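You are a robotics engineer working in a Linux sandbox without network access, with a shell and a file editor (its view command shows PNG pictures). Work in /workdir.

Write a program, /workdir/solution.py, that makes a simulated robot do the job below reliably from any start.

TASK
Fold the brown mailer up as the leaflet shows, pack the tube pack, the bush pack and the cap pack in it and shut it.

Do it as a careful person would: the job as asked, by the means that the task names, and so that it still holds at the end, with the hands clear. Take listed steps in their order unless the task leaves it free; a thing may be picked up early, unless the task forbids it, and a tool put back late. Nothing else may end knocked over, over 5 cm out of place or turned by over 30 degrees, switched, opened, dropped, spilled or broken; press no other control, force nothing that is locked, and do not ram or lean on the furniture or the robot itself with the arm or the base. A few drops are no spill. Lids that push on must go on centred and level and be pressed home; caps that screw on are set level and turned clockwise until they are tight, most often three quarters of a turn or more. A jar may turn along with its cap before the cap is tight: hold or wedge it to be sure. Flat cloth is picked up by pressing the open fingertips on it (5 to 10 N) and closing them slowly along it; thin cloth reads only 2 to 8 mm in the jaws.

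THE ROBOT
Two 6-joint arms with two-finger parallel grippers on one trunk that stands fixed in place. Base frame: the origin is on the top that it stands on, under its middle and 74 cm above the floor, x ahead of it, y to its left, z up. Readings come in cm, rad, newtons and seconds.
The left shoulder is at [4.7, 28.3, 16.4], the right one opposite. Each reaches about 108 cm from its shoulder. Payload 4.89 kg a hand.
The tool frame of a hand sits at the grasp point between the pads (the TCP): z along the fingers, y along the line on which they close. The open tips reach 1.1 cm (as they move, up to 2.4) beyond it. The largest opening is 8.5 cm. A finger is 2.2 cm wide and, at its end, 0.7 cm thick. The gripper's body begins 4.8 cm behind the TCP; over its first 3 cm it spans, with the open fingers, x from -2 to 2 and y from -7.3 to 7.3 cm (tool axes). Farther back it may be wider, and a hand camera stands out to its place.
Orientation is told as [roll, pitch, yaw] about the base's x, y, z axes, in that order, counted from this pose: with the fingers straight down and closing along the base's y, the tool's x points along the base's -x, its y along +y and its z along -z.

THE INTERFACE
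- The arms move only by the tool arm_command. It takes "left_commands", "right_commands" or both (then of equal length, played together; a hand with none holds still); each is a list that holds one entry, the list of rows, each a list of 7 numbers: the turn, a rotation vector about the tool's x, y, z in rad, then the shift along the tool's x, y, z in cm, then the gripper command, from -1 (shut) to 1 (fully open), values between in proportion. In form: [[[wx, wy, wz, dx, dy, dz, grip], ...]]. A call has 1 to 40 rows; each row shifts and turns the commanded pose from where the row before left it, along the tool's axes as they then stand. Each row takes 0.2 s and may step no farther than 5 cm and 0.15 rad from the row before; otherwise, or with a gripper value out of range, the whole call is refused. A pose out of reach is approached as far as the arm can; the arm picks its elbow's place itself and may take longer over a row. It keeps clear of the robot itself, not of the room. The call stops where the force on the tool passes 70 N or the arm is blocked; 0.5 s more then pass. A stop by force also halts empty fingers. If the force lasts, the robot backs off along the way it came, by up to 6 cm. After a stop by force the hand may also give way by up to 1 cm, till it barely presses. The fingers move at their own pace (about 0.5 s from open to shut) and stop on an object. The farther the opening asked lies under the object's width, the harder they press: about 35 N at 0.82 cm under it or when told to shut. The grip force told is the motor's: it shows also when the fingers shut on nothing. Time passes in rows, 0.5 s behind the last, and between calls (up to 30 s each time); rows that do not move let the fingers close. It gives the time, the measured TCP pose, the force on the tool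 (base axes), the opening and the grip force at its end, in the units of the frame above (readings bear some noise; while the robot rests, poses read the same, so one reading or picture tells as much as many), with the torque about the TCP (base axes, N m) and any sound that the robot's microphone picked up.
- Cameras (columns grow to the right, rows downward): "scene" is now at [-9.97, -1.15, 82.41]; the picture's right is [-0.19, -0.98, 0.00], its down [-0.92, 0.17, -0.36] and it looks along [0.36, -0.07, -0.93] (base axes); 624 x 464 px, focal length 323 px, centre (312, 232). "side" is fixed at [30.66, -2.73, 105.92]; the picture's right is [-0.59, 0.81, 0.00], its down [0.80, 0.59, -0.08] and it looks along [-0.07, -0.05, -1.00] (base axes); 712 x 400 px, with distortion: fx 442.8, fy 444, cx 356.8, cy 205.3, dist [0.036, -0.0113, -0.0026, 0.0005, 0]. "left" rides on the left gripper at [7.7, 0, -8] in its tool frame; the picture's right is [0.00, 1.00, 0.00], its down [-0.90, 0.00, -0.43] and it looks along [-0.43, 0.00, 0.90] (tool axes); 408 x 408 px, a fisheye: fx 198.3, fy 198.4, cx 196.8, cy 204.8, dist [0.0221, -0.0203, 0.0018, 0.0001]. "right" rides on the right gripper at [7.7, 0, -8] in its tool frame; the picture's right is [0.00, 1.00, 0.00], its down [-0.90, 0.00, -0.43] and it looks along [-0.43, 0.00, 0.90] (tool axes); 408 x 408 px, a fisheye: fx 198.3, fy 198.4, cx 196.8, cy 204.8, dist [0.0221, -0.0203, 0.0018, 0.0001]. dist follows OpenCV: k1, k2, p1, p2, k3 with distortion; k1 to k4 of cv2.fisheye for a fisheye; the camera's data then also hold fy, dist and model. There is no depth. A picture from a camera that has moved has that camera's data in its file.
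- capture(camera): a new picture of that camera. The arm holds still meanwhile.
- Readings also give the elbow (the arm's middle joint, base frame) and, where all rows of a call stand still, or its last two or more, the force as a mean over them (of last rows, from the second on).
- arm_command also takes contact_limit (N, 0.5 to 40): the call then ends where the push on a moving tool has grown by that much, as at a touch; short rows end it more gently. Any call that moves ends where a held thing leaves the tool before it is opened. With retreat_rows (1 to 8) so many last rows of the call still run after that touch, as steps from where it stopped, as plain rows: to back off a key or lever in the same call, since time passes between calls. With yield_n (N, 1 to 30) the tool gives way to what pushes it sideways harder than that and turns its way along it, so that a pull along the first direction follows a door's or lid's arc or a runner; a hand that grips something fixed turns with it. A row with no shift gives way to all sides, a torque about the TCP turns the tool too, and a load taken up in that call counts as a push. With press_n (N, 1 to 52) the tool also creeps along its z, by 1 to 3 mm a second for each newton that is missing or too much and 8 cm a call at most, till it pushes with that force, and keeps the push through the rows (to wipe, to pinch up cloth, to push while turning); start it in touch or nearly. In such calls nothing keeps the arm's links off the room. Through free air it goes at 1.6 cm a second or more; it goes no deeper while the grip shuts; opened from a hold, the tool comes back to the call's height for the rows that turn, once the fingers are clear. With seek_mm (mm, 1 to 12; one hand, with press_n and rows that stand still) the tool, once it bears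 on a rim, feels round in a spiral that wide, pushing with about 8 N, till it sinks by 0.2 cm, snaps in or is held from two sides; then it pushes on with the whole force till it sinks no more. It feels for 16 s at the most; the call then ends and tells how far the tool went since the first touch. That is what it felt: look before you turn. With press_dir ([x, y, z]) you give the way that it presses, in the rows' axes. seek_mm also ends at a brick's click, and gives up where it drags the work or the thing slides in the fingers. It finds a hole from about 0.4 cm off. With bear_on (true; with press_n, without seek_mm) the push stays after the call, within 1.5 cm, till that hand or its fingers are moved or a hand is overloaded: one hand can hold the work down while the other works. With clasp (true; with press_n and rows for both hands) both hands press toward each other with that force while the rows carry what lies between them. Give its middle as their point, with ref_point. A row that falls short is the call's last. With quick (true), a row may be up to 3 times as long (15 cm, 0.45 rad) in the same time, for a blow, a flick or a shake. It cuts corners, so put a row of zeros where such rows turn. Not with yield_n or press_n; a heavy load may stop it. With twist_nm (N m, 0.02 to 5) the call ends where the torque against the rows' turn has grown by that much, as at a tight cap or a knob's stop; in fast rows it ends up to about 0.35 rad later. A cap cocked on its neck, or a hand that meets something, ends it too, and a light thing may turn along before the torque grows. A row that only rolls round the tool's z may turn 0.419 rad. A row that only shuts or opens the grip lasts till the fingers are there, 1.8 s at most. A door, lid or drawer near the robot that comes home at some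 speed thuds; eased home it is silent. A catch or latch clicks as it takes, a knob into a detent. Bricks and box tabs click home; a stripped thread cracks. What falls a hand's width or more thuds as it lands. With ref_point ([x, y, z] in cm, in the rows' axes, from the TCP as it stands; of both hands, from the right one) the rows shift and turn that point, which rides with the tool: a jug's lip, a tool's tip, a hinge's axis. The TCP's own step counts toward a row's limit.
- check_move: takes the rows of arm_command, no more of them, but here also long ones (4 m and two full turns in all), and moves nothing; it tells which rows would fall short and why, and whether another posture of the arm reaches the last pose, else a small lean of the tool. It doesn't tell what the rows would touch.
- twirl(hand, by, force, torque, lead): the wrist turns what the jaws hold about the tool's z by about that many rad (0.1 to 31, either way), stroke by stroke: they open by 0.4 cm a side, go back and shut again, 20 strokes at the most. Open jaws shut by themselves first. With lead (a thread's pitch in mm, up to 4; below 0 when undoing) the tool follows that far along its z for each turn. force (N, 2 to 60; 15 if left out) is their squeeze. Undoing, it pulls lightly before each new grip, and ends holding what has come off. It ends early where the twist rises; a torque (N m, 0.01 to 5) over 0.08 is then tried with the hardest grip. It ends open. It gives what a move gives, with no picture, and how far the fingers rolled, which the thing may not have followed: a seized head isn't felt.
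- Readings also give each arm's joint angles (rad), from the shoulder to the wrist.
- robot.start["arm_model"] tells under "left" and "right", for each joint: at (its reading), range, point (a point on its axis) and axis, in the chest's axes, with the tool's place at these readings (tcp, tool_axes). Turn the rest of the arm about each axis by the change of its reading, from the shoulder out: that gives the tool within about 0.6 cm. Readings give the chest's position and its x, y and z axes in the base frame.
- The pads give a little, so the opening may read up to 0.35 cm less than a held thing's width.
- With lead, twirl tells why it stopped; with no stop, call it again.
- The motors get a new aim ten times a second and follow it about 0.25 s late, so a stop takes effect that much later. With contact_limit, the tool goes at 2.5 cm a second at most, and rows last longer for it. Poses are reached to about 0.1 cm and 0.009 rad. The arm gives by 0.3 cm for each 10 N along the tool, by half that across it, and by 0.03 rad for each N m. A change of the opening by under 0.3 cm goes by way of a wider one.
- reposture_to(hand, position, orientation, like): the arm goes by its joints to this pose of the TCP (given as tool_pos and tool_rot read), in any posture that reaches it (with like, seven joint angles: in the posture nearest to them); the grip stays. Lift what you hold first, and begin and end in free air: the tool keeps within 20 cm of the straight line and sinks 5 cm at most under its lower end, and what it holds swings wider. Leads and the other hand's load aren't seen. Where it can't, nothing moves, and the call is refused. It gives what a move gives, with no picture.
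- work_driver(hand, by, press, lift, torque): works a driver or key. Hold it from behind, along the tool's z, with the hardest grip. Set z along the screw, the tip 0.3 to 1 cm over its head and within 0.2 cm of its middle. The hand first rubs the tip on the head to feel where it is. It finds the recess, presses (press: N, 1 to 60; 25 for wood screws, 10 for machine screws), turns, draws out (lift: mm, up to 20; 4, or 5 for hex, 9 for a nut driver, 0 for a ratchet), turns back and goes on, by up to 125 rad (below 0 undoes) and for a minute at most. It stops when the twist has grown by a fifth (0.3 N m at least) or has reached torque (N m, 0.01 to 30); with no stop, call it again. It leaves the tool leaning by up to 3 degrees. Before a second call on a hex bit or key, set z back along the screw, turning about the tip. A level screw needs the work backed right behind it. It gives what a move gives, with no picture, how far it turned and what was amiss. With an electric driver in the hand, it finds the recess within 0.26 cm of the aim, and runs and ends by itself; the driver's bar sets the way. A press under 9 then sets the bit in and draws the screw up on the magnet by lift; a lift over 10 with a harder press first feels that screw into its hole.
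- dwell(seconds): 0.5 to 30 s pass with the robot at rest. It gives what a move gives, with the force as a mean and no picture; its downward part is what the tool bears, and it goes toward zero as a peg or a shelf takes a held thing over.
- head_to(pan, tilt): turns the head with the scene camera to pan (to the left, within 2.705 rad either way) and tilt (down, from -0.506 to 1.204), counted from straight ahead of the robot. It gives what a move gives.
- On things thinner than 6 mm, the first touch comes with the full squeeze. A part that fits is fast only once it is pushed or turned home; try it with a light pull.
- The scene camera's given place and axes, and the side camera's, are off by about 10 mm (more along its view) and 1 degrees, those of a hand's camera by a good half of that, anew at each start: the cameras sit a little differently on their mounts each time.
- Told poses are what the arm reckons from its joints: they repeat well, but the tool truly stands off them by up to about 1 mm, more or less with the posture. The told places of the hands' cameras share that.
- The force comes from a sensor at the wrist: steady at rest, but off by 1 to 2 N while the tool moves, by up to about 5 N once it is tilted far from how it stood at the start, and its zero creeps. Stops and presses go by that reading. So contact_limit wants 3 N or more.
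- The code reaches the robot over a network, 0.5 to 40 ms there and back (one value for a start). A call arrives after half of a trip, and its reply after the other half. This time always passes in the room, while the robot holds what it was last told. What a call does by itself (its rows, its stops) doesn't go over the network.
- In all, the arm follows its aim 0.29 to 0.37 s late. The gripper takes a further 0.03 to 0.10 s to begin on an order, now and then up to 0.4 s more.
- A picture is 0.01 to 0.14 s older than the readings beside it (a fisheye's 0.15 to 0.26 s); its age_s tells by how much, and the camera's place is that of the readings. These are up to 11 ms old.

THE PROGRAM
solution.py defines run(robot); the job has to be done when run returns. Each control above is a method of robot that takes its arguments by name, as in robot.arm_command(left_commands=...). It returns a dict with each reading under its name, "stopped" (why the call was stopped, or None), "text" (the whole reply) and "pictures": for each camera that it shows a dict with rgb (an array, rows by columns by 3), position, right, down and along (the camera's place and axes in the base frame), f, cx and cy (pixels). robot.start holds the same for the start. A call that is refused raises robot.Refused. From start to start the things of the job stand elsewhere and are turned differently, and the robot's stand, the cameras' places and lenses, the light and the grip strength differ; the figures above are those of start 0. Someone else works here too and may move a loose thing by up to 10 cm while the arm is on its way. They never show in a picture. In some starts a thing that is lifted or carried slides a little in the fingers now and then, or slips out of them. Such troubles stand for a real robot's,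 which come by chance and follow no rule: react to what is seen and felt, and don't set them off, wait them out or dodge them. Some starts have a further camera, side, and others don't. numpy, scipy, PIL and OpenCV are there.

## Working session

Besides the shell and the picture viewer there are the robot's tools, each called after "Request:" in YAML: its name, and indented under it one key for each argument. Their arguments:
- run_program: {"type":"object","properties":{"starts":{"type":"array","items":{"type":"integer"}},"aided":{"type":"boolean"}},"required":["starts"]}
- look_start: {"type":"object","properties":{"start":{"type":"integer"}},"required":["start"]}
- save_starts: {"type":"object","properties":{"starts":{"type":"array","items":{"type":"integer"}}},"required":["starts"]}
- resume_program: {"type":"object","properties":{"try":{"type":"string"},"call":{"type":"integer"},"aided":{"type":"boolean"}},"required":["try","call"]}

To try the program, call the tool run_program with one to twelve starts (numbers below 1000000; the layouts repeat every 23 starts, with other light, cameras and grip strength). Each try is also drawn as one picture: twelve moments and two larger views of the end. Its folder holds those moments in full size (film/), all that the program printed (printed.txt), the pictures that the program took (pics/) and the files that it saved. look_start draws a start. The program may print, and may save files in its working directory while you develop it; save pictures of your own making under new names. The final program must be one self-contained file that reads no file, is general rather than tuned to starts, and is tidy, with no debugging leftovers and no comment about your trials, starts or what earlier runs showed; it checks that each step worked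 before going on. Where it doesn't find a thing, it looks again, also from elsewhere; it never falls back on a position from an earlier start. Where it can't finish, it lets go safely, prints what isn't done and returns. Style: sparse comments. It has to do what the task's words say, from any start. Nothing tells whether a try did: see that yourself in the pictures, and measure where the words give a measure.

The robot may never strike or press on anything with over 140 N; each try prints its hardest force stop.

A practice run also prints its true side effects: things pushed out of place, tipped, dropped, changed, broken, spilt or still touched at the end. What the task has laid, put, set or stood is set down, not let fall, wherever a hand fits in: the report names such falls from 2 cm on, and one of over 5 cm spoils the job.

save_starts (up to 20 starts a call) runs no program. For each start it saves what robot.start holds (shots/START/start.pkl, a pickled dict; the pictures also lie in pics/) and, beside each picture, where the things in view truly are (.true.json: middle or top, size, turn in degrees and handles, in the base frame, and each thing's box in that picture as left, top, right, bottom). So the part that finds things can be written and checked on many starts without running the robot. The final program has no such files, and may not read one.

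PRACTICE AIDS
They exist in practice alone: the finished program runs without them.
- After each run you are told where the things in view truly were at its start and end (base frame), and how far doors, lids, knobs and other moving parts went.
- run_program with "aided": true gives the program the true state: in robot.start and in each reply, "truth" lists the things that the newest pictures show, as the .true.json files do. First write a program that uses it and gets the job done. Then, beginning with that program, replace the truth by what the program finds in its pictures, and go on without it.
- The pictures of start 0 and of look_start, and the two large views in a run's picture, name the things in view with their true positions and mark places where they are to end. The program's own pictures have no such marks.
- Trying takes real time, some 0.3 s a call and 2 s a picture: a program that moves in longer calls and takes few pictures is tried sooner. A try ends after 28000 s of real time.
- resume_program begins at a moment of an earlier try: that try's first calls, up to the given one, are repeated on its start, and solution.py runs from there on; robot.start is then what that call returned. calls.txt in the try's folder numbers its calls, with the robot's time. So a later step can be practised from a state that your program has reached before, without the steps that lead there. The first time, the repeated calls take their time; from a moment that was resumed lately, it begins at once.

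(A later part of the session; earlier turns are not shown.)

Request:
run_program:
  starts: [1012,1013,1014,1015,1016,1017,1018,1019,1020,1021,1022,1023]

```text
start 1012: the program ran to its end; ended at 668 s after 362 calls; force stops 0; side effects: none; picture: runs/073_start1012/film.png
truly, at the start (base frame, cm): brown mailer middle [27.7, -2.8, 0.2], turned 96.0 degrees; tube pack middle [18.3, -35.0, 0.9], turned 138.0 degrees; brown mailer inside top [27.3, -2.9, 0.3], turned 96.0 degrees; bush pack middle [11.9, 20.2, 0.9], turned 90.0 degrees; cap pack middle [3.0, 26.4, 0.9], turned 66.0 degrees; brown mailer left front ear middle [37.9, -14.5, 0.2], turned to -0.0 degrees (shut 90.0, open 0.0); brown mailer left inner wall middle [29.8, -23.4, 0.2], turned to 0.0 degrees (shut 90.0, open 0.0); brown mailer left wall top middle [29.4, -19.9, 0.2], turned to 0.0 degrees (shut 90.0, open 0.0); brown mailer front wall middle [36.8, -1.9, 0.2], turned to 0.0 degrees (shut 90.0, open 0.0); brown mailer left outer wall middle [29.1, -16.4, 0.2], turned to -0.0 degrees (shut 90.0, open 0.0); brown mailer right front ear middle [35.5, 10.6, 0.2], turned to -0.0 degrees (shut 90.0, open 0.0); brown mailer left back ear middle [20.0, -16.3, 0.2], turned to 0.0 degrees (shut 90.0, open 0.0); brown mailer right inner wall middle [25.7, 17.8, 0.2], turned to 0.0 degrees (shut 90.0, open 0.0); brown mailer right wall top middle [26.1, 14.3, 0.2], turned to 0.0 degrees (shut 90.0, open 0.0); brown mailer right outer wall middle [26.4, 10.7, 0.2], turned to -0.0 degrees (shut 90.0, open 0.0); brown mailer back wall middle [18.6, -3.7, 0.2], turned to -0.0 degrees (shut 90.0, open 0.0)
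truly, at the end (base frame, cm): brown mailer middle [17.8, -0.1, 0.2], turned 91.0 degrees; tube pack middle [13.8, -0.1, 1.2], turned 91.0 degrees; brown mailer inside top [17.4, -0.1, 0.3], turned 91.0 degrees; bush pack middle [18.5, 4.4, 1.2], turned -88.0 degrees; cap pack middle [18.8, -4.1, 1.2], turned -91.0 degrees; brown mailer left wall top middle [18.0, -10.1, 6.7], turned to 89.1 degrees (shut 90.0, open 0.0); brown mailer right wall top middle [17.7, 9.9, 6.7], turned to 84.5 degrees (shut 90.0, open 0.0); brown mailer left front ear middle [21.6, -10.1, 3.5], turned to 89.5 degrees (shut 90.0, open 0.0); brown mailer right front ear middle [21.3, 9.9, 3.5], turned to 89.5 degrees (shut 90.0, open 0.0); brown mailer left outer wall middle [18.0, -10.5, 3.4], turned to 89.6 degrees (shut 90.0, open 0.0); brown mailer left lid wing middle [18.0, -9.4, 4.3], turned to 89.0 degrees (shut 90.0, open 0.0); brown mailer right lid wing middle [17.7, 9.1, 4.2], turned to 89.0 degrees (shut 90.0, open 0.0); brown mailer right outer wall middle [17.7, 10.2, 3.4], turned to 89.6 degrees (shut 90.0, open 0.0); brown mailer left inner wall middle [18.0, -9.8, 3.5], turned to 90.3 degrees (shut 90.0, open 0.0); brown mailer right inner wall middle [17.7, 9.5, 3.5], turned to 94.8 degrees (shut 90.0, open 0.0); brown mailer left back ear middle [14.8, -10.2, 3.2], turned to 89.5 degrees (shut 90.0, open 0.0)
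truly, parts that move: brown mailer left front ear turns from 90 (shut) to 0 (open) degrees: -0 at the start, -21.9 to 148.7 on the way, 89.5 at the end; brown mailer left inner wall turns from 90 (shut) to 0 (open) degrees: 0 at the start, 0 to 141.5 on the way, 90.3 at the end; brown mailer left wall top turns from 90 (shut) to 0 (open) degrees: 0 at the start, -0.3 to 90.6 on the way, 89.1 at the end; brown mailer front wall turns from 90 (shut) to 0 (open) degrees: 0 at the start, -17.8 to 146 on the way, 84.2 at the end; brown mailer left outer wall turns from 90 (shut) to 0 (open) degrees: -0 at the start, -0.1 to 90.5 on the way, 89.6 at the end; brown mailer right front ear turns from 90 (shut) to 0 (open) degrees: -0 at the start, -21.9 to 149.3 on the way, 89.5 at the end; brown mailer left back ear turns from 90 (shut) to 0 (open) degrees: 0 at the start, 0 to 129.6 on the way, 89.5 at the end; brown mailer right inner wall turns from 90 (shut) to 0 (open) degrees: 0 at the start, 0 to 141.4 on the way, 94.8 at the end

start 1013: the program ran to its end; ended at 701 s after 401 calls; force stops 0; side effects: none; picture: runs/073_start1013/film.png
truly, at the start (base frame, cm): brown mailer middle [30.1, 3.5, 0.2], turned 100.0 degrees; tube pack middle [22.3, -37.5, 0.9], turned 138.0 degrees; brown mailer inside top [29.7, 3.4, 0.3], turned 100.0 degrees; bush pack middle [24.1, 33.8, 0.9], turned 41.0 degrees; cap pack middle [6.8, 28.3, 0.9], turned 148.0 degrees; brown mailer left front ear middle [41.1, -7.4, 0.2], turned to -0.0 degrees (shut 90.0, open 0.0); brown mailer left inner wall middle [33.6, -16.9, 0.2], turned to 0.0 degrees (shut 90.0, open 0.0); brown mailer left wall top middle [33.0, -13.4, 0.2], turned to 0.0 degrees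 (shut 90.0, open 0.0); brown mailer left outer wall middle [32.4, -9.9, 0.2], turned to -0.0 degrees (shut 90.0, open 0.0); brown mailer front wall middle [39.1, 5.0, 0.2], turned to -0.0 degrees (shut 90.0, open 0.0); brown mailer right front ear middle [36.8, 17.5, 0.2], turned to -0.0 degrees (shut 90.0, open 0.0); brown mailer right inner wall middle [26.6, 23.9, 0.2], turned to 0.0 degrees (shut 90.0, open 0.0); brown mailer right wall top middle [27.2, 20.4, 0.2], turned to 0.0 degrees (shut 90.0, open 0.0)
truly, at the end (base frame, cm): brown mailer middle [17.7, -0.1, 0.2], turned 91.0 degrees; tube pack middle [13.7, 0.0, 1.2], turned 91.0 degrees; brown mailer inside top [17.3, -0.1, 0.3], turned 91.0 degrees; bush pack middle [18.7, 4.6, 1.2], turned 92.0 degrees; brown mailer left wall top middle [17.9, -10.1, 6.7], turned to 87.2 degrees (shut 90.0, open 0.0); brown mailer left front ear middle [21.5, -10.0, 3.5], turned to 89.5 degrees (shut 90.0, open 0.0); brown mailer right wall top middle [17.5, 9.9, 6.7], turned to 84.3 degrees (shut 90.0, open 0.0); brown mailer right front ear middle [21.1, 10.0, 3.5], turned to 89.5 degrees (shut 90.0, open 0.0); brown mailer left outer wall middle [17.9, -10.4, 3.4], turned to 89.6 degrees (shut 90.0, open 0.0); brown mailer left lid wing middle [17.9, -9.3, 4.2], turned to 89.0 degrees (shut 90.0, open 0.0); brown mailer left inner wall middle [17.9, -9.7, 3.5], turned to 92.2 degrees (shut 90.0, open 0.0); brown mailer right outer wall middle [17.5, 10.3, 3.4], turned to 89.6 degrees (shut 90.0, open 0.0); brown mailer right lid wing middle [17.5, 9.2, 4.2], turned to 89.0 degrees (shut 90.0, open 0.0); brown mailer right inner wall middle [17.5, 9.6, 3.5], turned to 95.0 degrees (shut 90.0, open 0.0); brown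 mailer left back ear middle [14.7, -10.2, 3.2], turned to 89.5 degrees (shut 90.0, open 0.0); brown mailer right back ear middle [14.3, 9.9, 3.2], turned to 89.5 degrees (shut 90.0, open 0.0)
truly, parts that move: brown mailer left front ear turns from 90 (shut) to 0 (open) degrees: -0 at the start, -23.5 to 146.8 on the way, 89.5 at the end; brown mailer left inner wall turns from 90 (shut) to 0 (open) degrees: 0 at the start, 0 to 143.1 on the way, 92.2 at the end; brown mailer left wall top turns from 90 (shut) to 0 (open) degrees: 0 at the start, -0.2 to 90 on the way, 87.2 at the end; brown mailer left outer wall turns from 90 (shut) to 0 (open) degrees: -0 at the start, -0 to 90.6 on the way, 89.6 at the end; brown mailer front wall turns from 90 (shut) to 0 (open) degrees: -0 at the start, -17.3 to 146.6 on the way, 84.1 at the end; brown mailer right front ear turns from 90 (shut) to 0 (open) degrees: -0 at the start, -23.5 to 150.7 on the way, 89.5 at the end; brown mailer right inner wall turns from 90 (shut) to 0 (open) degrees: 0 at the start, 0 to 140.7 on the way, 95 at the end; brown mailer right wall top turns from 90 (shut) to 0 (open) degrees: 0 at the start, -0.2 to 89.8 on the way, 84.3 at the end

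start 1014: the program ran to its end; ended at 722 s after 439 calls; force stops 0; side effects: none; picture: runs/073_start1014/film.png
truly, at the start (base frame, cm): brown mailer middle [18.8, 1.1, 0.2], turned 69.0 degrees; tube pack middle [25.7, -44.9, 0.9], turned -99.0 degrees; brown mailer inside top [18.4, 1.2, 0.3], turned 69.0 degrees; bush pack middle [22.3, 28.7, 0.9], turned -87.0 degrees; cap pack middle [5.8, 28.8, 0.9], turned -68.0 degrees; brown mailer front wall middle [27.3, -2.2, 0.2], turned to 0.0 degrees (shut 90.0, open 0.0); brown mailer left front ear middle [22.7, -14.0, 0.2], turned to -0.0 degrees (shut 90.0, open 0.0); brown mailer right front ear middle [31.7, 9.6, 0.2], turned to -0.0 degrees (shut 90.0, open 0.0)
truly, at the end (base frame, cm): brown mailer middle [17.7, -0.1, 0.2], turned 90.0 degrees; tube pack middle [13.7, 0.1, 1.2], turned 90.0 degrees; brown mailer inside top [17.3, -0.1, 0.3], turned 90.0 degrees; bush pack middle [18.7, 4.4, 1.2], turned -89.0 degrees; cap pack middle [18.7, -4.5, 1.2], turned -91.0 degrees; brown mailer left wall top middle [17.6, -10.1, 6.7], turned to 88.3 degrees (shut 90.0, open 0.0); brown mailer right wall top middle [17.8, 9.9, 6.7], turned to 83.7 degrees (shut 90.0, open 0.0); brown mailer left front ear middle [21.2, -10.2, 3.5], turned to 89.5 degrees (shut 90.0, open 0.0); brown mailer right front ear middle [21.4, 9.9, 3.5], turned to 89.5 degrees (shut 90.0, open 0.0); brown mailer left outer wall middle [17.6, -10.5, 3.4], turned to 89.6 degrees (shut 90.0, open 0.0); brown mailer left lid wing middle [17.6, -9.4, 4.2], turned to 89.0 degrees (shut 90.0, open 0.0); brown mailer right outer wall middle [17.8, 10.2, 3.4], turned to 89.6 degrees (shut 90.0, open 0.0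); brown mailer right lid wing middle [17.8, 9.1, 4.2], turned to 89.0 degrees (shut 90.0, open 0.0); brown mailer left inner wall middle [17.6, -9.8, 3.5], turned to 91.1 degrees (shut 90.0, open 0.0); brown mailer right inner wall middle [17.8, 9.5, 3.5], turned to 95.7 degrees (shut 90.0, open 0.0); brown mailer left back ear middle [14.4, -10.1, 3.2], turned to 89.5 degrees (shut 90.0, open 0.0)
truly, parts that move: brown mailer front wall turns from 90 (shut) to 0 (open) degrees: 0 at the start, -16.9 to 147 on the way, 84 at the end; brown mailer left front ear turns from 90 (shut) to 0 (open) degrees: -0 at the start, -24.6 to 147.2 on the way, 89.5 at the end; brown mailer right front ear turns from 90 (shut) to 0 (open) degrees: -0 at the start, -24.6 to 149.1 on the way, 89.5 at the end; brown mailer right wall top turns from 90 (shut) to 0 (open) degrees: 0 at the start, -0.1 to 89 on the way, 83.7 at the end; brown mailer right inner wall turns from 90 (shut) to 0 (open) degrees: 0 at the start, 0 to 143 on the way, 95.7 at the end; brown mailer right outer wall turns from 90 (shut) to 0 (open) degrees: -0 at the start, -0.1 to 90.4 on the way, 89.6 at the end; brown mailer right back ear turns from 90 (shut) to 0 (open) degrees: 0 at the start, 0 to 129.2 on the way, 89.5 at the end; brown mailer left outer wall turns from 90 (shut) to 0 (open) degrees: -0 at the start, -1.5 to 90.4 on the way, 89.6 at the end

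start 1015: the program ran to its end; ended at 683 s after 369 calls; force stops 1, the hardest at 70 N; side effects: none; picture: runs/073_start1015/film.png
truly, at the start (base frame, cm): brown mailer middle [23.0, -5.2, 0.2], turned 72.0 degrees; tube pack middle [27.6, -39.1, 0.9], turned 12.0 degrees; brown mailer inside top [22.7, -5.1, 0.3], turned 72.0 degrees; bush pack middle [6.7, 19.9, 0.9], turned 172.0 degrees; cap pack middle [23.2, 27.8, 0.9], turned 78.0 degrees; brown mailer right front ear middle [35.6, 4.0, 0.2], turned to -0.0 degrees (shut 90.0, open 0.0); brown mailer right inner wall middle [29.5, 14.5, 0.2], turned to 0.0 degrees (shut 90.0, open 0.0); brown mailer right wall top middle [28.4, 11.1, 0.2], turned to 0.0 degrees (shut 90.0, open 0.0); brown mailer right outer wall middle [27.3, 7.7, 0.2], turned to -0.0 degrees (shut 90.0, open 0.0)
truly, at the end (base frame, cm): brown mailer middle [17.7, -0.2, 0.2], turned 91.0 degrees; tube pack middle [13.8, -0.7, 1.2], turned -89.0 degrees; brown mailer inside top [17.3, -0.2, 0.3], turned 91.0 degrees; bush pack middle [18.7, 4.1, 1.2], turned 93.0 degrees; cap pack middle [19.2, -4.5, 1.2], turned 91.0 degrees; brown mailer left wall top middle [18.0, -10.2, 6.7], turned to 87.3 degrees (shut 90.0, open 0.0); brown mailer left front ear middle [21.6, -10.1, 3.5], turned to 89.6 degrees (shut 90.0, open 0.0); brown mailer right wall top middle [17.5, 9.9, 6.7], turned to 84.7 degrees (shut 90.0, open 0.0); brown mailer right front ear middle [21.1, 9.9, 3.5], turned to 89.5 degrees (shut 90.0, open 0.0); brown mailer left outer wall middle [18.0, -10.5, 3.4], turned to 89.6 degrees (shut 90.0, open 0.0); brown mailer left lid wing middle [18.0, -9.4, 4.2], turned to 88.9 degrees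 (shut 90.0, open 0.0); brown mailer left inner wall middle [18.0, -9.8, 3.5], turned to 92.2 degrees (shut 90.0, open 0.0); brown mailer right outer wall middle [17.5, 10.2, 3.4], turned to 89.6 degrees (shut 90.0, open 0.0); brown mailer right lid wing middle [17.5, 9.1, 4.2], turned to 89.0 degrees (shut 90.0, open 0.0); brown mailer right inner wall middle [17.5, 9.5, 3.5], turned to 94.7 degrees (shut 90.0, open 0.0); brown mailer left back ear middle [14.8, -10.2, 3.2], turned to 89.5 degrees (shut 90.0, open 0.0)
truly, parts that move: brown mailer right front ear turns from 90 (shut) to 0 (open) degrees: -0 at the start, -22.6 to 150.1 on the way, 89.5 at the end; brown mailer right inner wall turns from 90 (shut) to 0 (open) degrees: 0 at the start, 0 to 143 on the way, 94.7 at the end; brown mailer right wall top turns from 90 (shut) to 0 (open) degrees: 0 at the start, -0.1 to 90.8 on the way, 84.7 at the end; brown mailer right outer wall turns from 90 (shut) to 0 (open) degrees: -0 at the start, -2.1 to 90.5 on the way, 89.6 at the end; brown mailer left front ear turns from 90 (shut) to 0 (open) degrees: -0 at the start, -22.6 to 148.1 on the way, 89.6 at the end; brown mailer front wall turns from 90 (shut) to 0 (open) degrees: 0 at the start, -17.2 to 146.3 on the way, 84 at the end; brown mailer left outer wall turns from 90 (shut) to 0 (open) degrees: -0 at the start, -0 to 90.4 on the way, 89.6 at the end; brown mailer left wall top turns from 90 (shut) to 0 (open) degrees: 0 at the start, -0.3 to 90.5 on the way, 87.3 at the end

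start 1016: the program ran to its end; ended at 623 s after 361 calls; force stops 0; side effects: none; picture: runs/073_start1016/film.png
truly, at the start (base frame, cm): brown mailer middle [18.3, -5.5, 0.2], turned 80.0 degrees; tube pack middle [23.2, -55.7, 0.9], turned -28.0 degrees; brown mailer inside top [17.9, -5.4, 0.3], turned 80.0 degrees; bush pack middle [23.4, 31.7, 0.9], turned 175.0 degrees; cap pack middle [28.5, 23.3, 0.9], turned 167.0 degrees; brown mailer right front ear middle [29.3, 5.5, 0.2], turned to -0.0 degrees (shut 90.0, open 0.0); brown mailer left front ear middle [25.1, -19.4, 0.2], turned to -0.0 degrees (shut 90.0, open 0.0); brown mailer right inner wall middle [21.7, 15.0, 0.2], turned to 0.0 degrees (shut 90.0, open 0.0); brown mailer right wall top middle [21.1, 11.5, 0.2], turned to 0.0 degrees (shut 90.0, open 0.0); brown mailer front wall middle [27.3, -7.0, 0.2], turned to 0.0 degrees (shut 90.0, open 0.0); brown mailer right outer wall middle [20.6, 7.9, 0.2], turned to -0.0 degrees (shut 90.0, open 0.0)
truly, at the end (base frame, cm): brown mailer middle [17.6, 0.0, 0.2], turned 90.0 degrees; tube pack middle [13.6, -0.4, 1.2], turned -90.0 degrees; brown mailer inside top [17.2, 0.0, 0.3], turned 90.0 degrees; bush pack middle [18.3, 4.7, 1.2], turned -88.0 degrees; cap pack middle [18.8, -4.1, 1.2], turned 90.0 degrees; brown mailer left wall top middle [17.7, -10.0, 6.7], turned to 89.8 degrees (shut 90.0, open 0.0); brown mailer right wall top middle [17.5, 10.0, 6.7], turned to 87.3 degrees (shut 90.0, open 0.0); brown mailer left front ear middle [21.3, -10.0, 3.5], turned to 89.5 degrees (shut 90.0, open 0.0); brown mailer right front ear middle [21.1, 10.0, 3.5], turned to 89.5 degrees (shut 90.0, open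 0.0); brown mailer left outer wall middle [17.7, -10.4, 3.4], turned to 89.6 degrees (shut 90.0, open 0.0); brown mailer left lid wing middle [17.7, -9.3, 4.2], turned to 88.6 degrees (shut 90.0, open 0.0); brown mailer right outer wall middle [17.5, 10.3, 3.4], turned to 89.6 degrees (shut 90.0, open 0.0); brown mailer right lid wing middle [17.6, 9.2, 4.2], turned to 88.9 degrees (shut 90.0, open 0.0); brown mailer left inner wall middle [17.7, -9.7, 3.5], turned to 90.0 degrees (shut 90.0, open 0.0); brown mailer right inner wall middle [17.5, 9.6, 3.5], turned to 92.2 degrees (shut 90.0, open 0.0); brown mailer left back ear middle [14.5, -10.1, 3.2], turned to 89.5 degrees (shut 90.0, open 0.0)
truly, parts that move: brown mailer right front ear turns from 90 (shut) to 0 (open) degrees: -0 at the start, -24.4 to 150.5 on the way, 89.5 at the end; brown mailer left front ear turns from 90 (shut) to 0 (open) degrees: -0 at the start, -24.4 to 148.1 on the way, 89.5 at the end; brown mailer right inner wall turns from 90 (shut) to 0 (open) degrees: 0 at the start, 0 to 144 on the way, 92.2 at the end; brown mailer right wall top turns from 90 (shut) to 0 (open) degrees: 0 at the start, -0.2 to 94.2 on the way, 87.3 at the end; brown mailer front wall turns from 90 (shut) to 0 (open) degrees: 0 at the start, -17 to 146.9 on the way, 84.3 at the end; brown mailer right outer wall turns from 90 (shut) to 0 (open) degrees: -0 at the start, -2 to 90.5 on the way, 89.6 at the end; brown mailer left outer wall turns from 90 (shut) to 0 (open) degrees: -0 at the start, -0 to 90.7 on the way, 89.6 at the end; brown mailer left wall top turns from 90 (shut) to 0 (open) degrees: 0 at the start, -0.3 to 92.8 on the way, 89.8 at the end

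start 1017: the program ran to its end; ended at 757 s after 434 calls; force stops 0; side effects: none; picture: runs/073_start1017/film.png
truly, at the start (base frame, cm): brown mailer middle [20.0, 15.0, 0.2], turned 97.0 degrees; tube pack middle [22.0, -27.3, 0.9], turned 20.0 degrees; brown mailer inside top [19.6, 14.9, 0.3], turned 97.0 degrees; bush pack middle [24.9, 40.5, 0.9], turned 151.0 degrees; cap pack middle [33.9, 32.2, 0.9], turned -157.0 degrees; brown mailer left front ear middle [30.4, 3.5, 0.2], turned to -0.0 degrees (shut 90.0, open 0.0); brown mailer front wall middle [29.1, 16.0, 0.2], turned to 0.0 degrees (shut 90.0, open 0.0); brown mailer left outer wall middle [21.6, 1.5, 0.2], turned to -0.0 degrees (shut 90.0, open 0.0); brown mailer left wall top middle [22.0, -2.1, 0.2], turned to 0.0 degrees (shut 90.0, open 0.0); brown mailer left inner wall middle [22.4, -5.6, 0.2], turned to 0.0 degrees (shut 90.0, open 0.0); brown mailer right front ear middle [27.5, 28.6, 0.2], turned to -0.0 degrees (shut 90.0, open 0.0); brown mailer left back ear middle [12.5, 1.4, 0.2], turned to 0.0 degrees (shut 90.0, open 0.0); brown mailer back wall middle [10.9, 13.9, 0.2], turned to -0.0 degrees (shut 90.0, open 0.0); brown mailer right outer wall middle [18.4, 28.5, 0.2], turned to -0.0 degrees (shut 90.0, open 0.0)
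truly, at the end (base frame, cm): brown mailer middle [17.3, 0.0, 0.2], turned 90.0 degrees; tube pack middle [13.3, 0.1, 1.2], turned 90.0 degrees; brown mailer inside top [16.9, 0.0, 0.3], turned 90.0 degrees; bush pack middle [18.2, 4.8, 1.2], turned 91.0 degrees; cap pack middle [18.4, -4.2, 1.2], turned 90.0 degrees; brown mailer left wall top middle [17.4, -10.0, 6.7], turned to 89.7 degrees (shut 90.0, open 0.0); brown mailer left front ear middle [20.9, -10.0, 3.5], turned to 89.5 degrees (shut 90.0, open 0.0); brown mailer right wall top middle [17.2, 10.0, 6.7], turned to 87.4 degrees (shut 90.0, open 0.0); brown mailer right front ear middle [20.8, 10.0, 3.5], turned to 89.5 degrees (shut 90.0, open 0.0); brown mailer left outer wall middle [17.4, -10.4, 3.4], turned to 89.6 degrees (shut 90.0, open 0.0); brown mailer left lid wing middle [17.3, -9.3, 4.1], turned to 88.3 degrees (shut 90.0, open 0.0); brown mailer right outer wall middle [17.2, 10.3, 3.4], turned to 89.6 degrees (shut 90.0, open 0.0); brown mailer left inner wall middle [17.4, -9.7, 3.5], turned to 90.4 degrees (shut 90.0, open 0.0); brown mailer right lid wing middle [17.2, 9.2, 4.1], turned to 88.9 degrees (shut 90.0, open 0.0); brown mailer right inner wall middle [17.2, 9.6, 3.5], turned to 92.0 degrees (shut 90.0, open 0.0); brown mailer left back ear middle [14.2, -10.0, 3.2], turned to 89.5 degrees (shut 90.0, open 0.0)
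truly, parts that move: brown mailer left front ear turns from 90 (shut) to 0 (open) degrees: -0 at the start, -27 to 150.9 on the way, 89.5 at the end; brown mailer front wall turns from 90 (shut) to 0 (open) degrees: 0 at the start, -17 to 147.8 on the way, 84.4 at the end; brown mailer left outer wall turns from 90 (shut) to 0 (open) degrees: -0 at the start, -2 to 90.8 on the way, 89.6 at the end; brown mailer left wall top turns from 90 (shut) to 0 (open) degrees: 0 at the start, -0.4 to 92.1 on the way, 89.7 at the end; brown mailer left inner wall turns from 90 (shut) to 0 (open) degrees: 0 at the start, 0 to 145 on the way, 90.4 at the end; brown mailer right front ear turns from 90 (shut) to 0 (open) degrees: -0 at the start, -27 to 149.5 on the way, 89.5 at the end; brown mailer left back ear turns from 90 (shut) to 0 (open) degrees: 0 at the start, -0.2 to 129.1 on the way, 89.5 at the end; brown mailer back wall turns from 90 (shut) to 0 (open) degrees: -0 at the start, -0 to 137.1 on the way, 91.2 at the end

start 1018: the program ran to its end; ended at 708 s after 419 calls; force stops 0; side effects: none; picture: runs/073_start1018/film.png
truly, at the start (base frame, cm): brown mailer middle [21.3, 1.4, 0.2], turned 117.0 degrees; tube pack middle [15.3, -29.5, 0.9], turned 170.0 degrees; brown mailer inside top [20.9, 1.2, 0.3], turned 117.0 degrees; bush pack middle [27.5, 36.5, 0.9], turned 176.0 degrees; cap pack middle [17.1, 36.2, 0.9], turned 58.0 degrees; brown mailer left front ear middle [35.1, -5.7, 0.2], turned to -0.0 degrees (shut 90.0, open 0.0); brown mailer front wall middle [29.4, 5.6, 0.2], turned to 0.0 degrees (shut 90.0, open 0.0); brown mailer left inner wall middle [30.8, -17.0, 0.2], turned to 0.0 degrees (shut 90.0,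 open 0.0); brown mailer left wall top middle [29.2, -13.9, 0.2], turned to 0.0 degrees (shut 90.0, open 0.0); brown mailer left outer wall middle [27.5, -10.7, 0.2], turned to -0.0 degrees (shut 90.0, open 0.0); brown mailer right front ear middle [23.5, 16.8, 0.2], turned to -0.0 degrees (shut 90.0, open 0.0)
truly, at the end (base frame, cm): brown mailer middle [17.3, -0.3, 0.2], turned 90.0 degrees; tube pack middle [13.3, -0.5, 1.2], turned 90.0 degrees; brown mailer inside top [16.9, -0.2, 0.3], turned 90.0 degrees; bush pack middle [18.1, 4.6, 1.2], turned -88.0 degrees; cap pack middle [18.5, -4.4, 1.2], turned 89.0 degrees; brown mailer left wall top middle [17.2, -10.3, 6.7], turned to 88.9 degrees (shut 90.0, open 0.0); brown mailer left front ear middle [20.8, -10.3, 3.5], turned to 89.5 degrees (shut 90.0, open 0.0); brown mailer right wall top middle [17.4, 9.8, 6.7], turned to 86.1 degrees (shut 90.0, open 0.0); brown mailer right front ear middle [21.0, 9.7, 3.5], turned to 89.5 degrees (shut 90.0, open 0.0); brown mailer left outer wall middle [17.2, -10.6, 3.4], turned to 89.6 degrees (shut 90.0, open 0.0); brown mailer left lid wing middle [17.2, -9.5, 4.1], turned to 88.9 degrees (shut 90.0, open 0.0); brown mailer left inner wall middle [17.2, -9.9, 3.5], turned to 90.5 degrees (shut 90.0, open 0.0); brown mailer right outer wall middle [17.4, 10.1, 3.4], turned to 89.6 degrees (shut 90.0, open 0.0); brown mailer right lid wing middle [17.4, 9.0, 4.1], turned to 88.8 degrees (shut 90.0, open 0.0); brown mailer right inner wall middle [17.4, 9.4, 3.5], turned to 93.5 degrees (shut 90.0, open 0.0); brown mailer left back ear middle [14.0, -10.2, 3.2], turned to 89.5 degrees (shut 90.0, open 0.0)
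truly, parts that move: brown mailer left front ear turns from 90 (shut) to 0 (open) degrees: -0 at the start, -23.5 to 151 on the way, 89.5 at the end; brown mailer front wall turns from 90 (shut) to 0 (open) degrees: 0 at the start, -17.4 to 146.6 on the way, 84.1 at the end; brown mailer left inner wall turns from 90 (shut) to 0 (open) degrees: 0 at the start, 0 to 144.4 on the way, 90.5 at the end; brown mailer left wall top turns from 90 (shut) to 0 (open) degrees: 0 at the start, -0.3 to 91.3 on the way, 88.9 at the end; brown mailer left outer wall turns from 90 (shut) to 0 (open) degrees: -0 at the start, -0 to 90.4 on the way, 89.6 at the end; brown mailer right front ear turns from 90 (shut) to 0 (open) degrees: -0 at the start, -23.5 to 149.6 on the way, 89.5 at the end; brown mailer left back ear turns from 90 (shut) to 0 (open) degrees: 0 at the start, 0 to 128.8 on the way, 89.5 at the end; brown mailer right outer wall turns from 90 (shut) to 0 (open) degrees: -0 at the start, -2.2 to 90.6 on the way, 89.6 at the end

start 1019: the program ran to its end; ended at 653 s after 362 calls; force stops 0; side effects: none; picture: runs/073_start1019/film.png
truly, at the start (base frame, cm): brown mailer middle [18.9, -4.8, 0.2], turned 104.0 degrees; tube pack middle [20.3, -44.9, 0.9], turned -119.0 degrees; brown mailer inside top [18.5, -4.9, 0.3], turned 104.0 degrees; bush pack middle [18.7, 25.1, 0.9], turned 15.0 degrees; cap pack middle [5.9, 22.8, 0.9], turned -15.0 degrees; brown mailer right front ear middle [24.7, 9.6, 0.2], turned to -0.0 degrees (shut 90.0, open 0.0); brown mailer front wall middle [27.8, -2.7, 0.2], turned to 0.0 degrees (shut 90.0, open 0.0); brown mailer left front ear middle [30.6, -15.0, 0.2], turned to -0.0 degrees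 (shut 90.0, open 0.0)
truly, at the end (base frame, cm): brown mailer middle [17.5, -0.1, 0.2], turned 89.0 degrees; tube pack middle [13.5, -0.1, 1.2], turned 89.0 degrees; brown mailer inside top [17.1, -0.1, 0.3], turned 89.0 degrees; bush pack middle [18.2, 4.3, 1.2], turned 91.0 degrees; cap pack middle [18.5, -4.5, 1.2], turned -89.0 degrees; brown mailer left wall top middle [17.4, -10.2, 6.7], turned to 90.0 degrees (shut 90.0, open 0.0); brown mailer right wall top middle [17.7, 9.9, 6.7], turned to 88.1 degrees (shut 90.0, open 0.0); brown mailer left front ear middle [20.9, -10.2, 3.5], turned to 89.5 degrees (shut 90.0, open 0.0); brown mailer right front ear middle [21.2, 9.8, 3.5], turned to 89.5 degrees (shut 90.0, open 0.0); brown mailer left outer wall middle [17.4, -10.5, 3.4], turned to 89.6 degrees (shut 90.0, open 0.0); brown mailer left lid wing middle [17.4, -9.4, 4.2], turned to 88.9 degrees (shut 90.0, open 0.0); brown mailer right outer wall middle [17.7, 10.2, 3.4], turned to 89.6 degrees (shut 90.0, open 0.0); brown mailer right lid wing middle [17.7, 9.1, 4.2], turned to 88.7 degrees (shut 90.0, open 0.0); brown mailer left inner wall middle [17.4, -9.8, 3.5], turned to 89.5 degrees (shut 90.0, open 0.0); brown mailer right inner wall middle [17.7, 9.5, 3.5], turned to 91.5 degrees (shut 90.0, open 0.0); brown mailer right back ear middle [14.5, 9.9, 3.2], turned to 89.5 degrees (shut 90.0, open 0.0)
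truly, parts that move: brown mailer right front ear turns from 90 (shut) to 0 (open) degrees: -0 at the start, -25.4 to 150.4 on the way, 89.5 at the end; brown mailer front wall turns from 90 (shut) to 0 (open) degrees: 0 at the start, -16.8 to 147.3 on the way, 84.4 at the end; brown mailer left front ear turns from 90 (shut) to 0 (open) degrees: -0 at the start, -25.4 to 151 on the way, 89.5 at the end; brown mailer left outer wall turns from 90 (shut) to 0 (open) degrees: -0 at the start, -0.1 to 90.5 on the way, 89.6 at the end; brown mailer left wall top turns from 90 (shut) to 0 (open) degrees: 0 at the start, -0.4 to 93.3 on the way, 90 at the end; brown mailer left inner wall turns from 90 (shut) to 0 (open) degrees: 0 at the start, 0 to 143.4 on the way, 89.5 at the end; brown mailer right wall top turns from 90 (shut) to 0 (open) degrees: 0 at the start, -0.2 to 94.4 on the way, 88.1 at the end; brown mailer right inner wall turns from 90 (shut) to 0 (open) degrees: 0 at the start, 0 to 142.4 on the way, 91.5 at the end

start 1020: the program ran to its end; ended at 885 s after 460 calls; force stops 0; side effects: none; picture: runs/073_start1020/film.png
truly, at the start (base frame, cm): brown mailer middle [19.0, 3.9, 0.2], turned 115.0 degrees; tube pack middle [22.8, -44.2, 0.9], turned 91.0 degrees; brown mailer inside top [18.6, 3.7, 0.3], turned 115.0 degrees; bush pack middle [26.5, 30.3, 0.9], turned -159.0 degrees; cap pack middle [14.6, 31.8, 0.9], turned 155.0 degrees; brown mailer left front ear middle [32.6, -3.6, 0.2], turned to -0.0 degrees (shut 90.0, open 0.0); brown mailer left inner wall middle [27.9, -14.8, 0.2], turned to 0.0 degrees (shut 90.0, open 0.0); brown mailer left wall top middle [26.4, -11.6, 0.2], turned to 0.0 degrees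 (shut 90.0, open 0.0); brown mailer left outer wall middle [24.8, -8.4, 0.2], turned to -0.0 degrees (shut 90.0, open 0.0); brown mailer front wall middle [27.2, 7.8, 0.2], turned to 0.0 degrees (shut 90.0, open 0.0)
truly, at the end (base frame, cm): brown mailer middle [29.7, 0.2, 0.2], turned 89.0 degrees; tube pack middle [25.7, 0.2, 1.2], turned -91.0 degrees; brown mailer inside top [29.3, 0.2, 0.3], turned 89.0 degrees; bush pack middle [30.6, 4.6, 1.2], turned -90.0 degrees; cap pack middle [5.5, 31.9, 0.9], turned 151.0 degrees; brown mailer right lid wing middle [22.8, 12.0, 12.4], turned to 0.2 degrees (shut 90.0, open 0.0); brown mailer left lid wing middle [22.5, -11.3, 12.4], turned to 0.3 degrees (shut 90.0, open 0.0); brown mailer right wall top middle [29.9, 10.3, 6.7], turned to 84.3 degrees (shut 90.0, open 0.0); brown mailer left wall top middle [29.6, -9.8, 6.7], turned to 88.6 degrees (shut 90.0, open 0.0); brown mailer right front ear middle [33.5, 10.2, 3.5], turned to 89.5 degrees (shut 90.0, open 0.0); brown mailer left front ear middle [33.2, -9.8, 3.5], turned to 89.5 degrees (shut 90.0, open 0.0); brown mailer right outer wall middle [29.9, 10.6, 3.4], turned to 89.5 degrees (shut 90.0, open 0.0); brown mailer left outer wall middle [29.6, -10.1, 3.4], turned to 89.5 degrees (shut 90.0, open 0.0); brown mailer right inner wall middle [29.9, 9.9, 3.5], turned to 95.0 degrees (shut 90.0, open 0.0); brown mailer left inner wall middle [29.6, -9.4, 3.5], turned to 90.8 degrees (shut 90.0, open 0.0); brown mailer tuck flap middle [21.9, 0.4, 20.9], turned to 1.1 degrees (shut 90.0, open 0.0)
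truly, parts that move: brown mailer left front ear turns from 90 (shut) to 0 (open) degrees: -0 at the start, -22.9 to 149.1 on the way, 89.5 at the end; brown mailer left inner wall turns from 90 (shut) to 0 (open) degrees: 0 at the start, 0 to 142.2 on the way, 90.8 at the end; brown mailer left wall top turns from 90 (shut) to 0 (open) degrees: 0 at the start, -0.3 to 89.7 on the way, 88.6 at the end; brown mailer left outer wall turns from 90 (shut) to 0 (open) degrees: -0 at the start, -2.2 to 90.5 on the way, 89.5 at the end; brown mailer front wall turns from 90 (shut) to 0 (open) degrees: 0 at the start, -18.1 to 146.4 on the way, 84.2 at the end; brown mailer right front ear turns from 90 (shut) to 0 (open) degrees: -0 at the start, -22.9 to 149.5 on the way, 89.5 at the end; brown mailer left back ear turns from 90 (shut) to 0 (open) degrees: 0 at the start, -0.3 to 129.6 on the way, 89.5 at the end; brown mailer right outer wall turns from 90 (shut) to 0 (open) degrees: -0 at the start, -0.1 to 90.5 on the way, 89.5 at the end
Not done: pack the cap pack (the cap pack is out of reach), nor the steps after it.

start 1021: the program ran to its end; ended at 824 s after 473 calls; force stops 0; side effects: none; picture: runs/073_start1021/film.png
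truly, at the start (base frame, cm): brown mailer middle [20.9, 6.8, 0.2], turned -125.0 degrees; tube pack middle [25.8, 37.5, 0.9], turned -92.0 degrees; brown mailer inside top [21.2, 6.5, 0.3], turned -125.0 degrees; bush pack middle [9.9, -20.8, 0.9], turned -33.0 degrees; cap pack middle [17.2, -33.4, 0.9], turned 121.0 degrees; brown mailer tuck flap middle [42.8, -8.7, 0.2], turned to -0.0 degrees (shut 90.0, open 0.0); leaflet middle [55.8, 9.5, 13.3], turned -75.0 degrees; brown mailer lid middle [35.7, -3.7, 0.2], turned to -0.0 degrees (shut 90.0, open 0.0); supply carton middle [63.5, -41.0, 5.0], turned -94.0 degrees; brown mailer right lid wing middle [29.0, -13.2, 0.2], turned to 0.0 degrees (shut 90.0, open 0.0); brown mailer left lid wing middle [42.5, 5.7, 0.2], turned to 0.0 degrees (shut 90.0, open 0.0); brown mailer left inner wall middle [32.9, 23.7, 0.2], turned to 0.0 degrees (shut 90.0, open 0.0); brown mailer left wall top middle [30.8, 20.8, 0.2], turned to 0.0 degrees (shut 90.0, open 0.0); brown mailer left back ear middle [35.6, 11.9, 0.2], turned to 0.0 degrees (shut 90.0, open 0.0); brown mailer back wall middle [28.4, 1.5, 0.2], turned to -0.0 degrees (shut 90.0, open 0.0); brown mailer left outer wall middle [28.8, 17.9, 0.2], turned to -0.0 degrees (shut 90.0, open 0.0)
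truly, at the end (base frame, cm): brown mailer middle [18.0, -0.1, 0.2], turned 90.0 degrees; tube pack middle [14.0, -0.2, 1.2], turned -90.0 degrees; brown mailer inside top [17.6, -0.1, 0.3], turned 90.0 degrees; bush pack middle [18.9, 4.2, 1.2], turned -88.0 degrees; cap pack middle [19.1, -4.4, 1.2], turned -91.0 degrees; leaflet middle [56.0, 9.6, 13.3], turned -76.0 degrees; brown mailer left wall top middle [17.9, -10.1, 6.7], turned to 88.4 degrees (shut 90.0, open 0.0); brown mailer right wall top middle [18.1, 9.9, 6.7], turned to 84.4 degrees (shut 90.0, open 0.0); supply carton middle [63.5, -41.0, 5.0], turned -94.0 degrees; brown mailer left front ear middle [21.5, -10.1, 3.5], turned to 89.5 degrees (shut 90.0, open 0.0); brown mailer right front ear middle [21.7, 9.9, 3.5], turned to 89.5 degrees (shut 90.0, open 0.0); brown mailer left outer wall middle [17.9, -10.4, 3.4], turned to 89.5 degrees (shut 90.0, open 0.0); brown mailer right outer wall middle [18.1, 10.3, 3.4], turned to 89.6 degrees (shut 90.0, open 0.0); brown mailer left inner wall middle [17.9, -9.7, 3.5], turned to 91.0 degrees (shut 90.0, open 0.0); brown mailer left lid wing middle [17.5, -9.3, 4.1], turned to 89.0 degrees (shut 90.0, open 0.0); brown mailer right inner wall middle [18.1, 9.6, 3.5], turned to 95.1 degrees (shut 90.0, open 0.0)
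truly, parts that move: brown mailer tuck flap turns from 90 (shut) to 0 (open) degrees: -0 at the start, -0 to 108.7 on the way, 85.3 at the end; brown mailer lid turns from 90 (shut) to 0 (open) degrees: -0 at the start, -0.1 to 93.7 on the way, 93.7 at the end; brown mailer right lid wing turns from 90 (shut) to 0 (open) degrees: 0 at the start, -0.6 to 95 on the way, 88.9 at the end; brown mailer left lid wing turns from 90 (shut) to 0 (open) degrees: 0 at the start, 0 to 99.5 on the way, 89 at the end; brown mailer left inner wall turns from 90 (shut) to 0 (open) degrees: 0 at the start, 0 to 143.2 on the way, 91 at the end; brown mailer left wall top turns from 90 (shut) to 0 (open) degrees: 0 at the start, -4.5 to 90.8 on the way, 88.4 at the end; brown mailer left back ear turns from 90 (shut) to 0 (open) degrees: 0 at the start, 0 to 129.2 on the way, 89.5 at the end; brown mailer back wall turns from 90 (shut) to 0 (open) degrees: -0 at the start, -0.2 to 137 on the way, 87.7 at the end

start 1022: the program ran to its end; ended at 729 s after 392 calls; force stops 0; side effects: none; picture: runs/073_start1022/film.png
truly, at the start (base frame, cm): brown mailer middle [15.6, -1.0, 0.2], turned 70.0 degrees; tube pack middle [0.4, -27.2, 0.9], turned 123.0 degrees; brown mailer inside top [15.2, -0.9, 0.3], turned 70.0 degrees; bush pack middle [20.8, 31.3, 0.9], turned -6.0 degrees; cap pack middle [0.2, 29.1, 0.9], turned 9.0 degrees; brown mailer right front ear middle [28.4, 7.7, 0.2], turned to -0.0 degrees (shut 90.0, open 0.0); brown mailer front wall middle [24.2, -4.2, 0.2], turned to 0.0 degrees (shut 90.0, open 0.0); brown mailer right outer wall middle [20.3, 11.7, 0.2], turned to -0.0 degrees (shut 90.0, open 0.0); brown mailer right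 wall top middle [21.6, 15.1, 0.2], turned to 0.0 degrees (shut 90.0, open 0.0); brown mailer right inner wall middle [22.8, 18.4, 0.2], turned to 0.0 degrees (shut 90.0, open 0.0); brown mailer left front ear middle [19.7, -16.0, 0.2], turned to -0.0 degrees (shut 90.0, open 0.0)
truly, at the end (base frame, cm): brown mailer middle [17.9, -0.2, 0.2], turned 89.0 degrees; tube pack middle [13.8, -0.1, 1.2], turned -91.0 degrees; brown mailer inside top [17.5, -0.2, 0.3], turned 89.0 degrees; bush pack middle [18.8, 4.6, 1.2], turned 91.0 degrees; cap pack middle [18.8, -4.5, 1.2], turned 86.0 degrees; brown mailer left wall top middle [17.7, -10.2, 6.7], turned to 89.5 degrees (shut 90.0, open 0.0); brown mailer right wall top middle [18.0, 9.8, 6.7], turned to 87.4 degrees (shut 90.0, open 0.0); brown mailer left front ear middle [21.3, -10.3, 3.5], turned to 89.5 degrees (shut 90.0, open 0.0); brown mailer right front ear middle [21.6, 9.7, 3.5], turned to 89.5 degrees (shut 90.0, open 0.0); brown mailer left outer wall middle [17.7, -10.6, 3.4], turned to 89.6 degrees (shut 90.0, open 0.0); brown mailer left lid wing middle [17.7, -9.4, 4.1], turned to 89.0 degrees (shut 90.0, open 0.0); brown mailer right outer wall middle [18.0, 10.1, 3.4], turned to 89.6 degrees (shut 90.0, open 0.0); brown mailer right lid wing middle [18.0, 9.1, 4.1], turned to 88.6 degrees (shut 90.0, open 0.0); brown mailer left inner wall middle [17.7, -9.8, 3.5], turned to 89.9 degrees (shut 90.0, open 0.0); brown mailer right inner wall middle [18.0, 9.5, 3.5], turned to 92.4 degrees (shut 90.0, open 0.0); brown mailer left back ear middle [14.5, -10.2, 3.2], turned to 89.5 degrees (shut 90.0, open 0.0)
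truly, parts that move: brown mailer right front ear turns from 90 (shut) to 0 (open) degrees: -0 at the start, -24.6 to 150.9 on the way, 89.5 at the end; brown mailer front wall turns from 90 (shut) to 0 (open) degrees: 0 at the start, -17.6 to 147 on the way, 84.3 at the end; brown mailer right outer wall turns from 90 (shut) to 0 (open) degrees: -0 at the start, -2.1 to 90.6 on the way, 89.6 at the end; brown mailer right wall top turns from 90 (shut) to 0 (open) degrees: 0 at the start, -0.2 to 94 on the way, 87.4 at the end; brown mailer right inner wall turns from 90 (shut) to 0 (open) degrees: 0 at the start, 0 to 142.9 on the way, 92.4 at the end; brown mailer left front ear turns from 90 (shut) to 0 (open) degrees: -0 at the start, -24.6 to 148.8 on the way, 89.5 at the end; brown mailer right back ear turns from 90 (shut) to 0 (open) degrees: 0 at the start, -0.3 to 128.8 on the way, 89.5 at the end; brown mailer left outer wall turns from 90 (shut) to 0 (open) degrees: -0 at the start, -0 to 90.5 on the way, 89.6 at the end

start 1023: the program ran to its end; ended at 716 s after 394 calls; force stops 0; side effects: none; picture: runs/073_start1023/film.png
truly, at the start (base frame, cm): brown mailer middle [22.5, 7.4, 0.2], turned 106.0 degrees; tube pack middle [19.4, -41.3, 0.9], turned -107.0 degrees; brown mailer inside top [22.1, 7.3, 0.3], turned 106.0 degrees; bush pack middle [29.8, 40.9, 0.9], turned 144.0 degrees; cap pack middle [29.5, 30.4, 0.9], turned 43.0 degrees; brown mailer left front ear middle [34.7, -2.1, 0.2], turned to -0.0 degrees (shut 90.0, open 0.0); brown mailer front wall middle [31.3, 10.0, 0.2], turned to 0.0 degrees (shut 90.0, open 0.0); brown mailer left outer wall middle [26.3, -5.6, 0.2], turned to -0.0 degrees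 (shut 90.0, open 0.0); brown mailer left wall top middle [27.3, -9.1, 0.2], turned to 0.0 degrees (shut 90.0, open 0.0); brown mailer left inner wall middle [28.3, -12.4, 0.2], turned to 0.0 degrees (shut 90.0, open 0.0); brown mailer right front ear middle [27.6, 22.1, 0.2], turned to -0.0 degrees (shut 90.0, open 0.0); brown mailer left back ear middle [17.4, -7.2, 0.2], turned to 0.0 degrees (shut 90.0, open 0.0); brown mailer right inner wall middle [16.7, 27.3, 0.2], turned to 0.0 degrees (shut 90.0, open 0.0); brown mailer right wall top middle [17.7, 23.9, 0.2], turned to 0.0 degrees (shut 90.0, open 0.0); brown mailer back wall middle [13.7, 4.9, 0.2], turned to -0.0 degrees (shut 90.0, open 0.0); brown mailer right outer wall middle [18.7, 20.5, 0.2], turned to -0.0 degrees (shut 90.0, open 0.0)
truly, at the end (base frame, cm): brown mailer middle [18.1, -0.1, 0.2], turned 91.0 degrees; tube pack middle [14.5, 0.3, 1.2], turned -89.0 degrees; brown mailer inside top [17.7, -0.1, 0.3], turned 91.0 degrees; bush pack middle [19.1, 4.1, 1.2], turned -88.0 degrees; cap pack middle [19.2, -4.1, 1.2], turned 90.0 degrees; brown mailer left wall top middle [18.3, -10.1, 6.7], turned to 89.2 degrees (shut 90.0, open 0.0); brown mailer right wall top middle [17.9, 10.0, 6.7], turned to 84.0 degrees (shut 90.0, open 0.0); brown mailer left front ear middle [21.9, -10.0, 3.5], turned to 89.5 degrees (shut 90.0, open 0.0); brown mailer right front ear middle [21.5, 10.0, 3.5], turned to 89.5 degrees (shut 90.0, open 0.0); brown mailer left outer wall middle [18.3, -10.4, 3.4], turned to 89.6 degrees (shut 90.0, open 0.0); brown mailer left lid wing middle [18.0, -9.3, 4.2], turned to 88.8 degrees (shut 90.0, open 0.0); brown mailer left inner wall middle [18.3, -9.7, 3.5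], turned to 90.4 degrees (shut 90.0, open 0.0); brown mailer right outer wall middle [17.9, 10.3, 3.4], turned to 89.6 degrees (shut 90.0, open 0.0); brown mailer right lid wing middle [17.6, 9.2, 4.2], turned to 89.0 degrees (shut 90.0, open 0.0); brown mailer right inner wall middle [17.9, 9.6, 3.5], turned to 95.4 degrees (shut 90.0, open 0.0); brown mailer left back ear middle [14.9, -10.1, 3.3], turned to 89.5 degrees (shut 90.0, open 0.0)
truly, parts that move: brown mailer left front ear turns from 90 (shut) to 0 (open) degrees: -0 at the start, -26.2 to 148 on the way, 89.5 at the end; brown mailer front wall turns from 90 (shut) to 0 (open) degrees: 0 at the start, -18.5 to 147.6 on the way, 84.4 at the end; brown mailer left outer wall turns from 90 (shut) to 0 (open) degrees: -0 at the start, -2.2 to 90.9 on the way, 89.6 at the end; brown mailer left wall top turns from 90 (shut) to 0 (open) degrees: 0 at the start, -0.3 to 92.4 on the way, 89.2 at the end; brown mailer left inner wall turns from 90 (shut) to 0 (open) degrees: 0 at the start, 0 to 146 on the way, 90.4 at the end; brown mailer right front ear turns from 90 (shut) to 0 (open) degrees: -0 at the start, -26.2 to 149.7 on the way, 89.5 at the end; brown mailer left back ear turns from 90 (shut) to 0 (open) degrees: 0 at the start, -0.4 to 133.7 on the way, 89.5 at the end; brown mailer right inner wall turns from 90 (shut) to 0 (open) degrees: 0 at the start, 0 to 142.7 on the way, 95.4 at the end
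```

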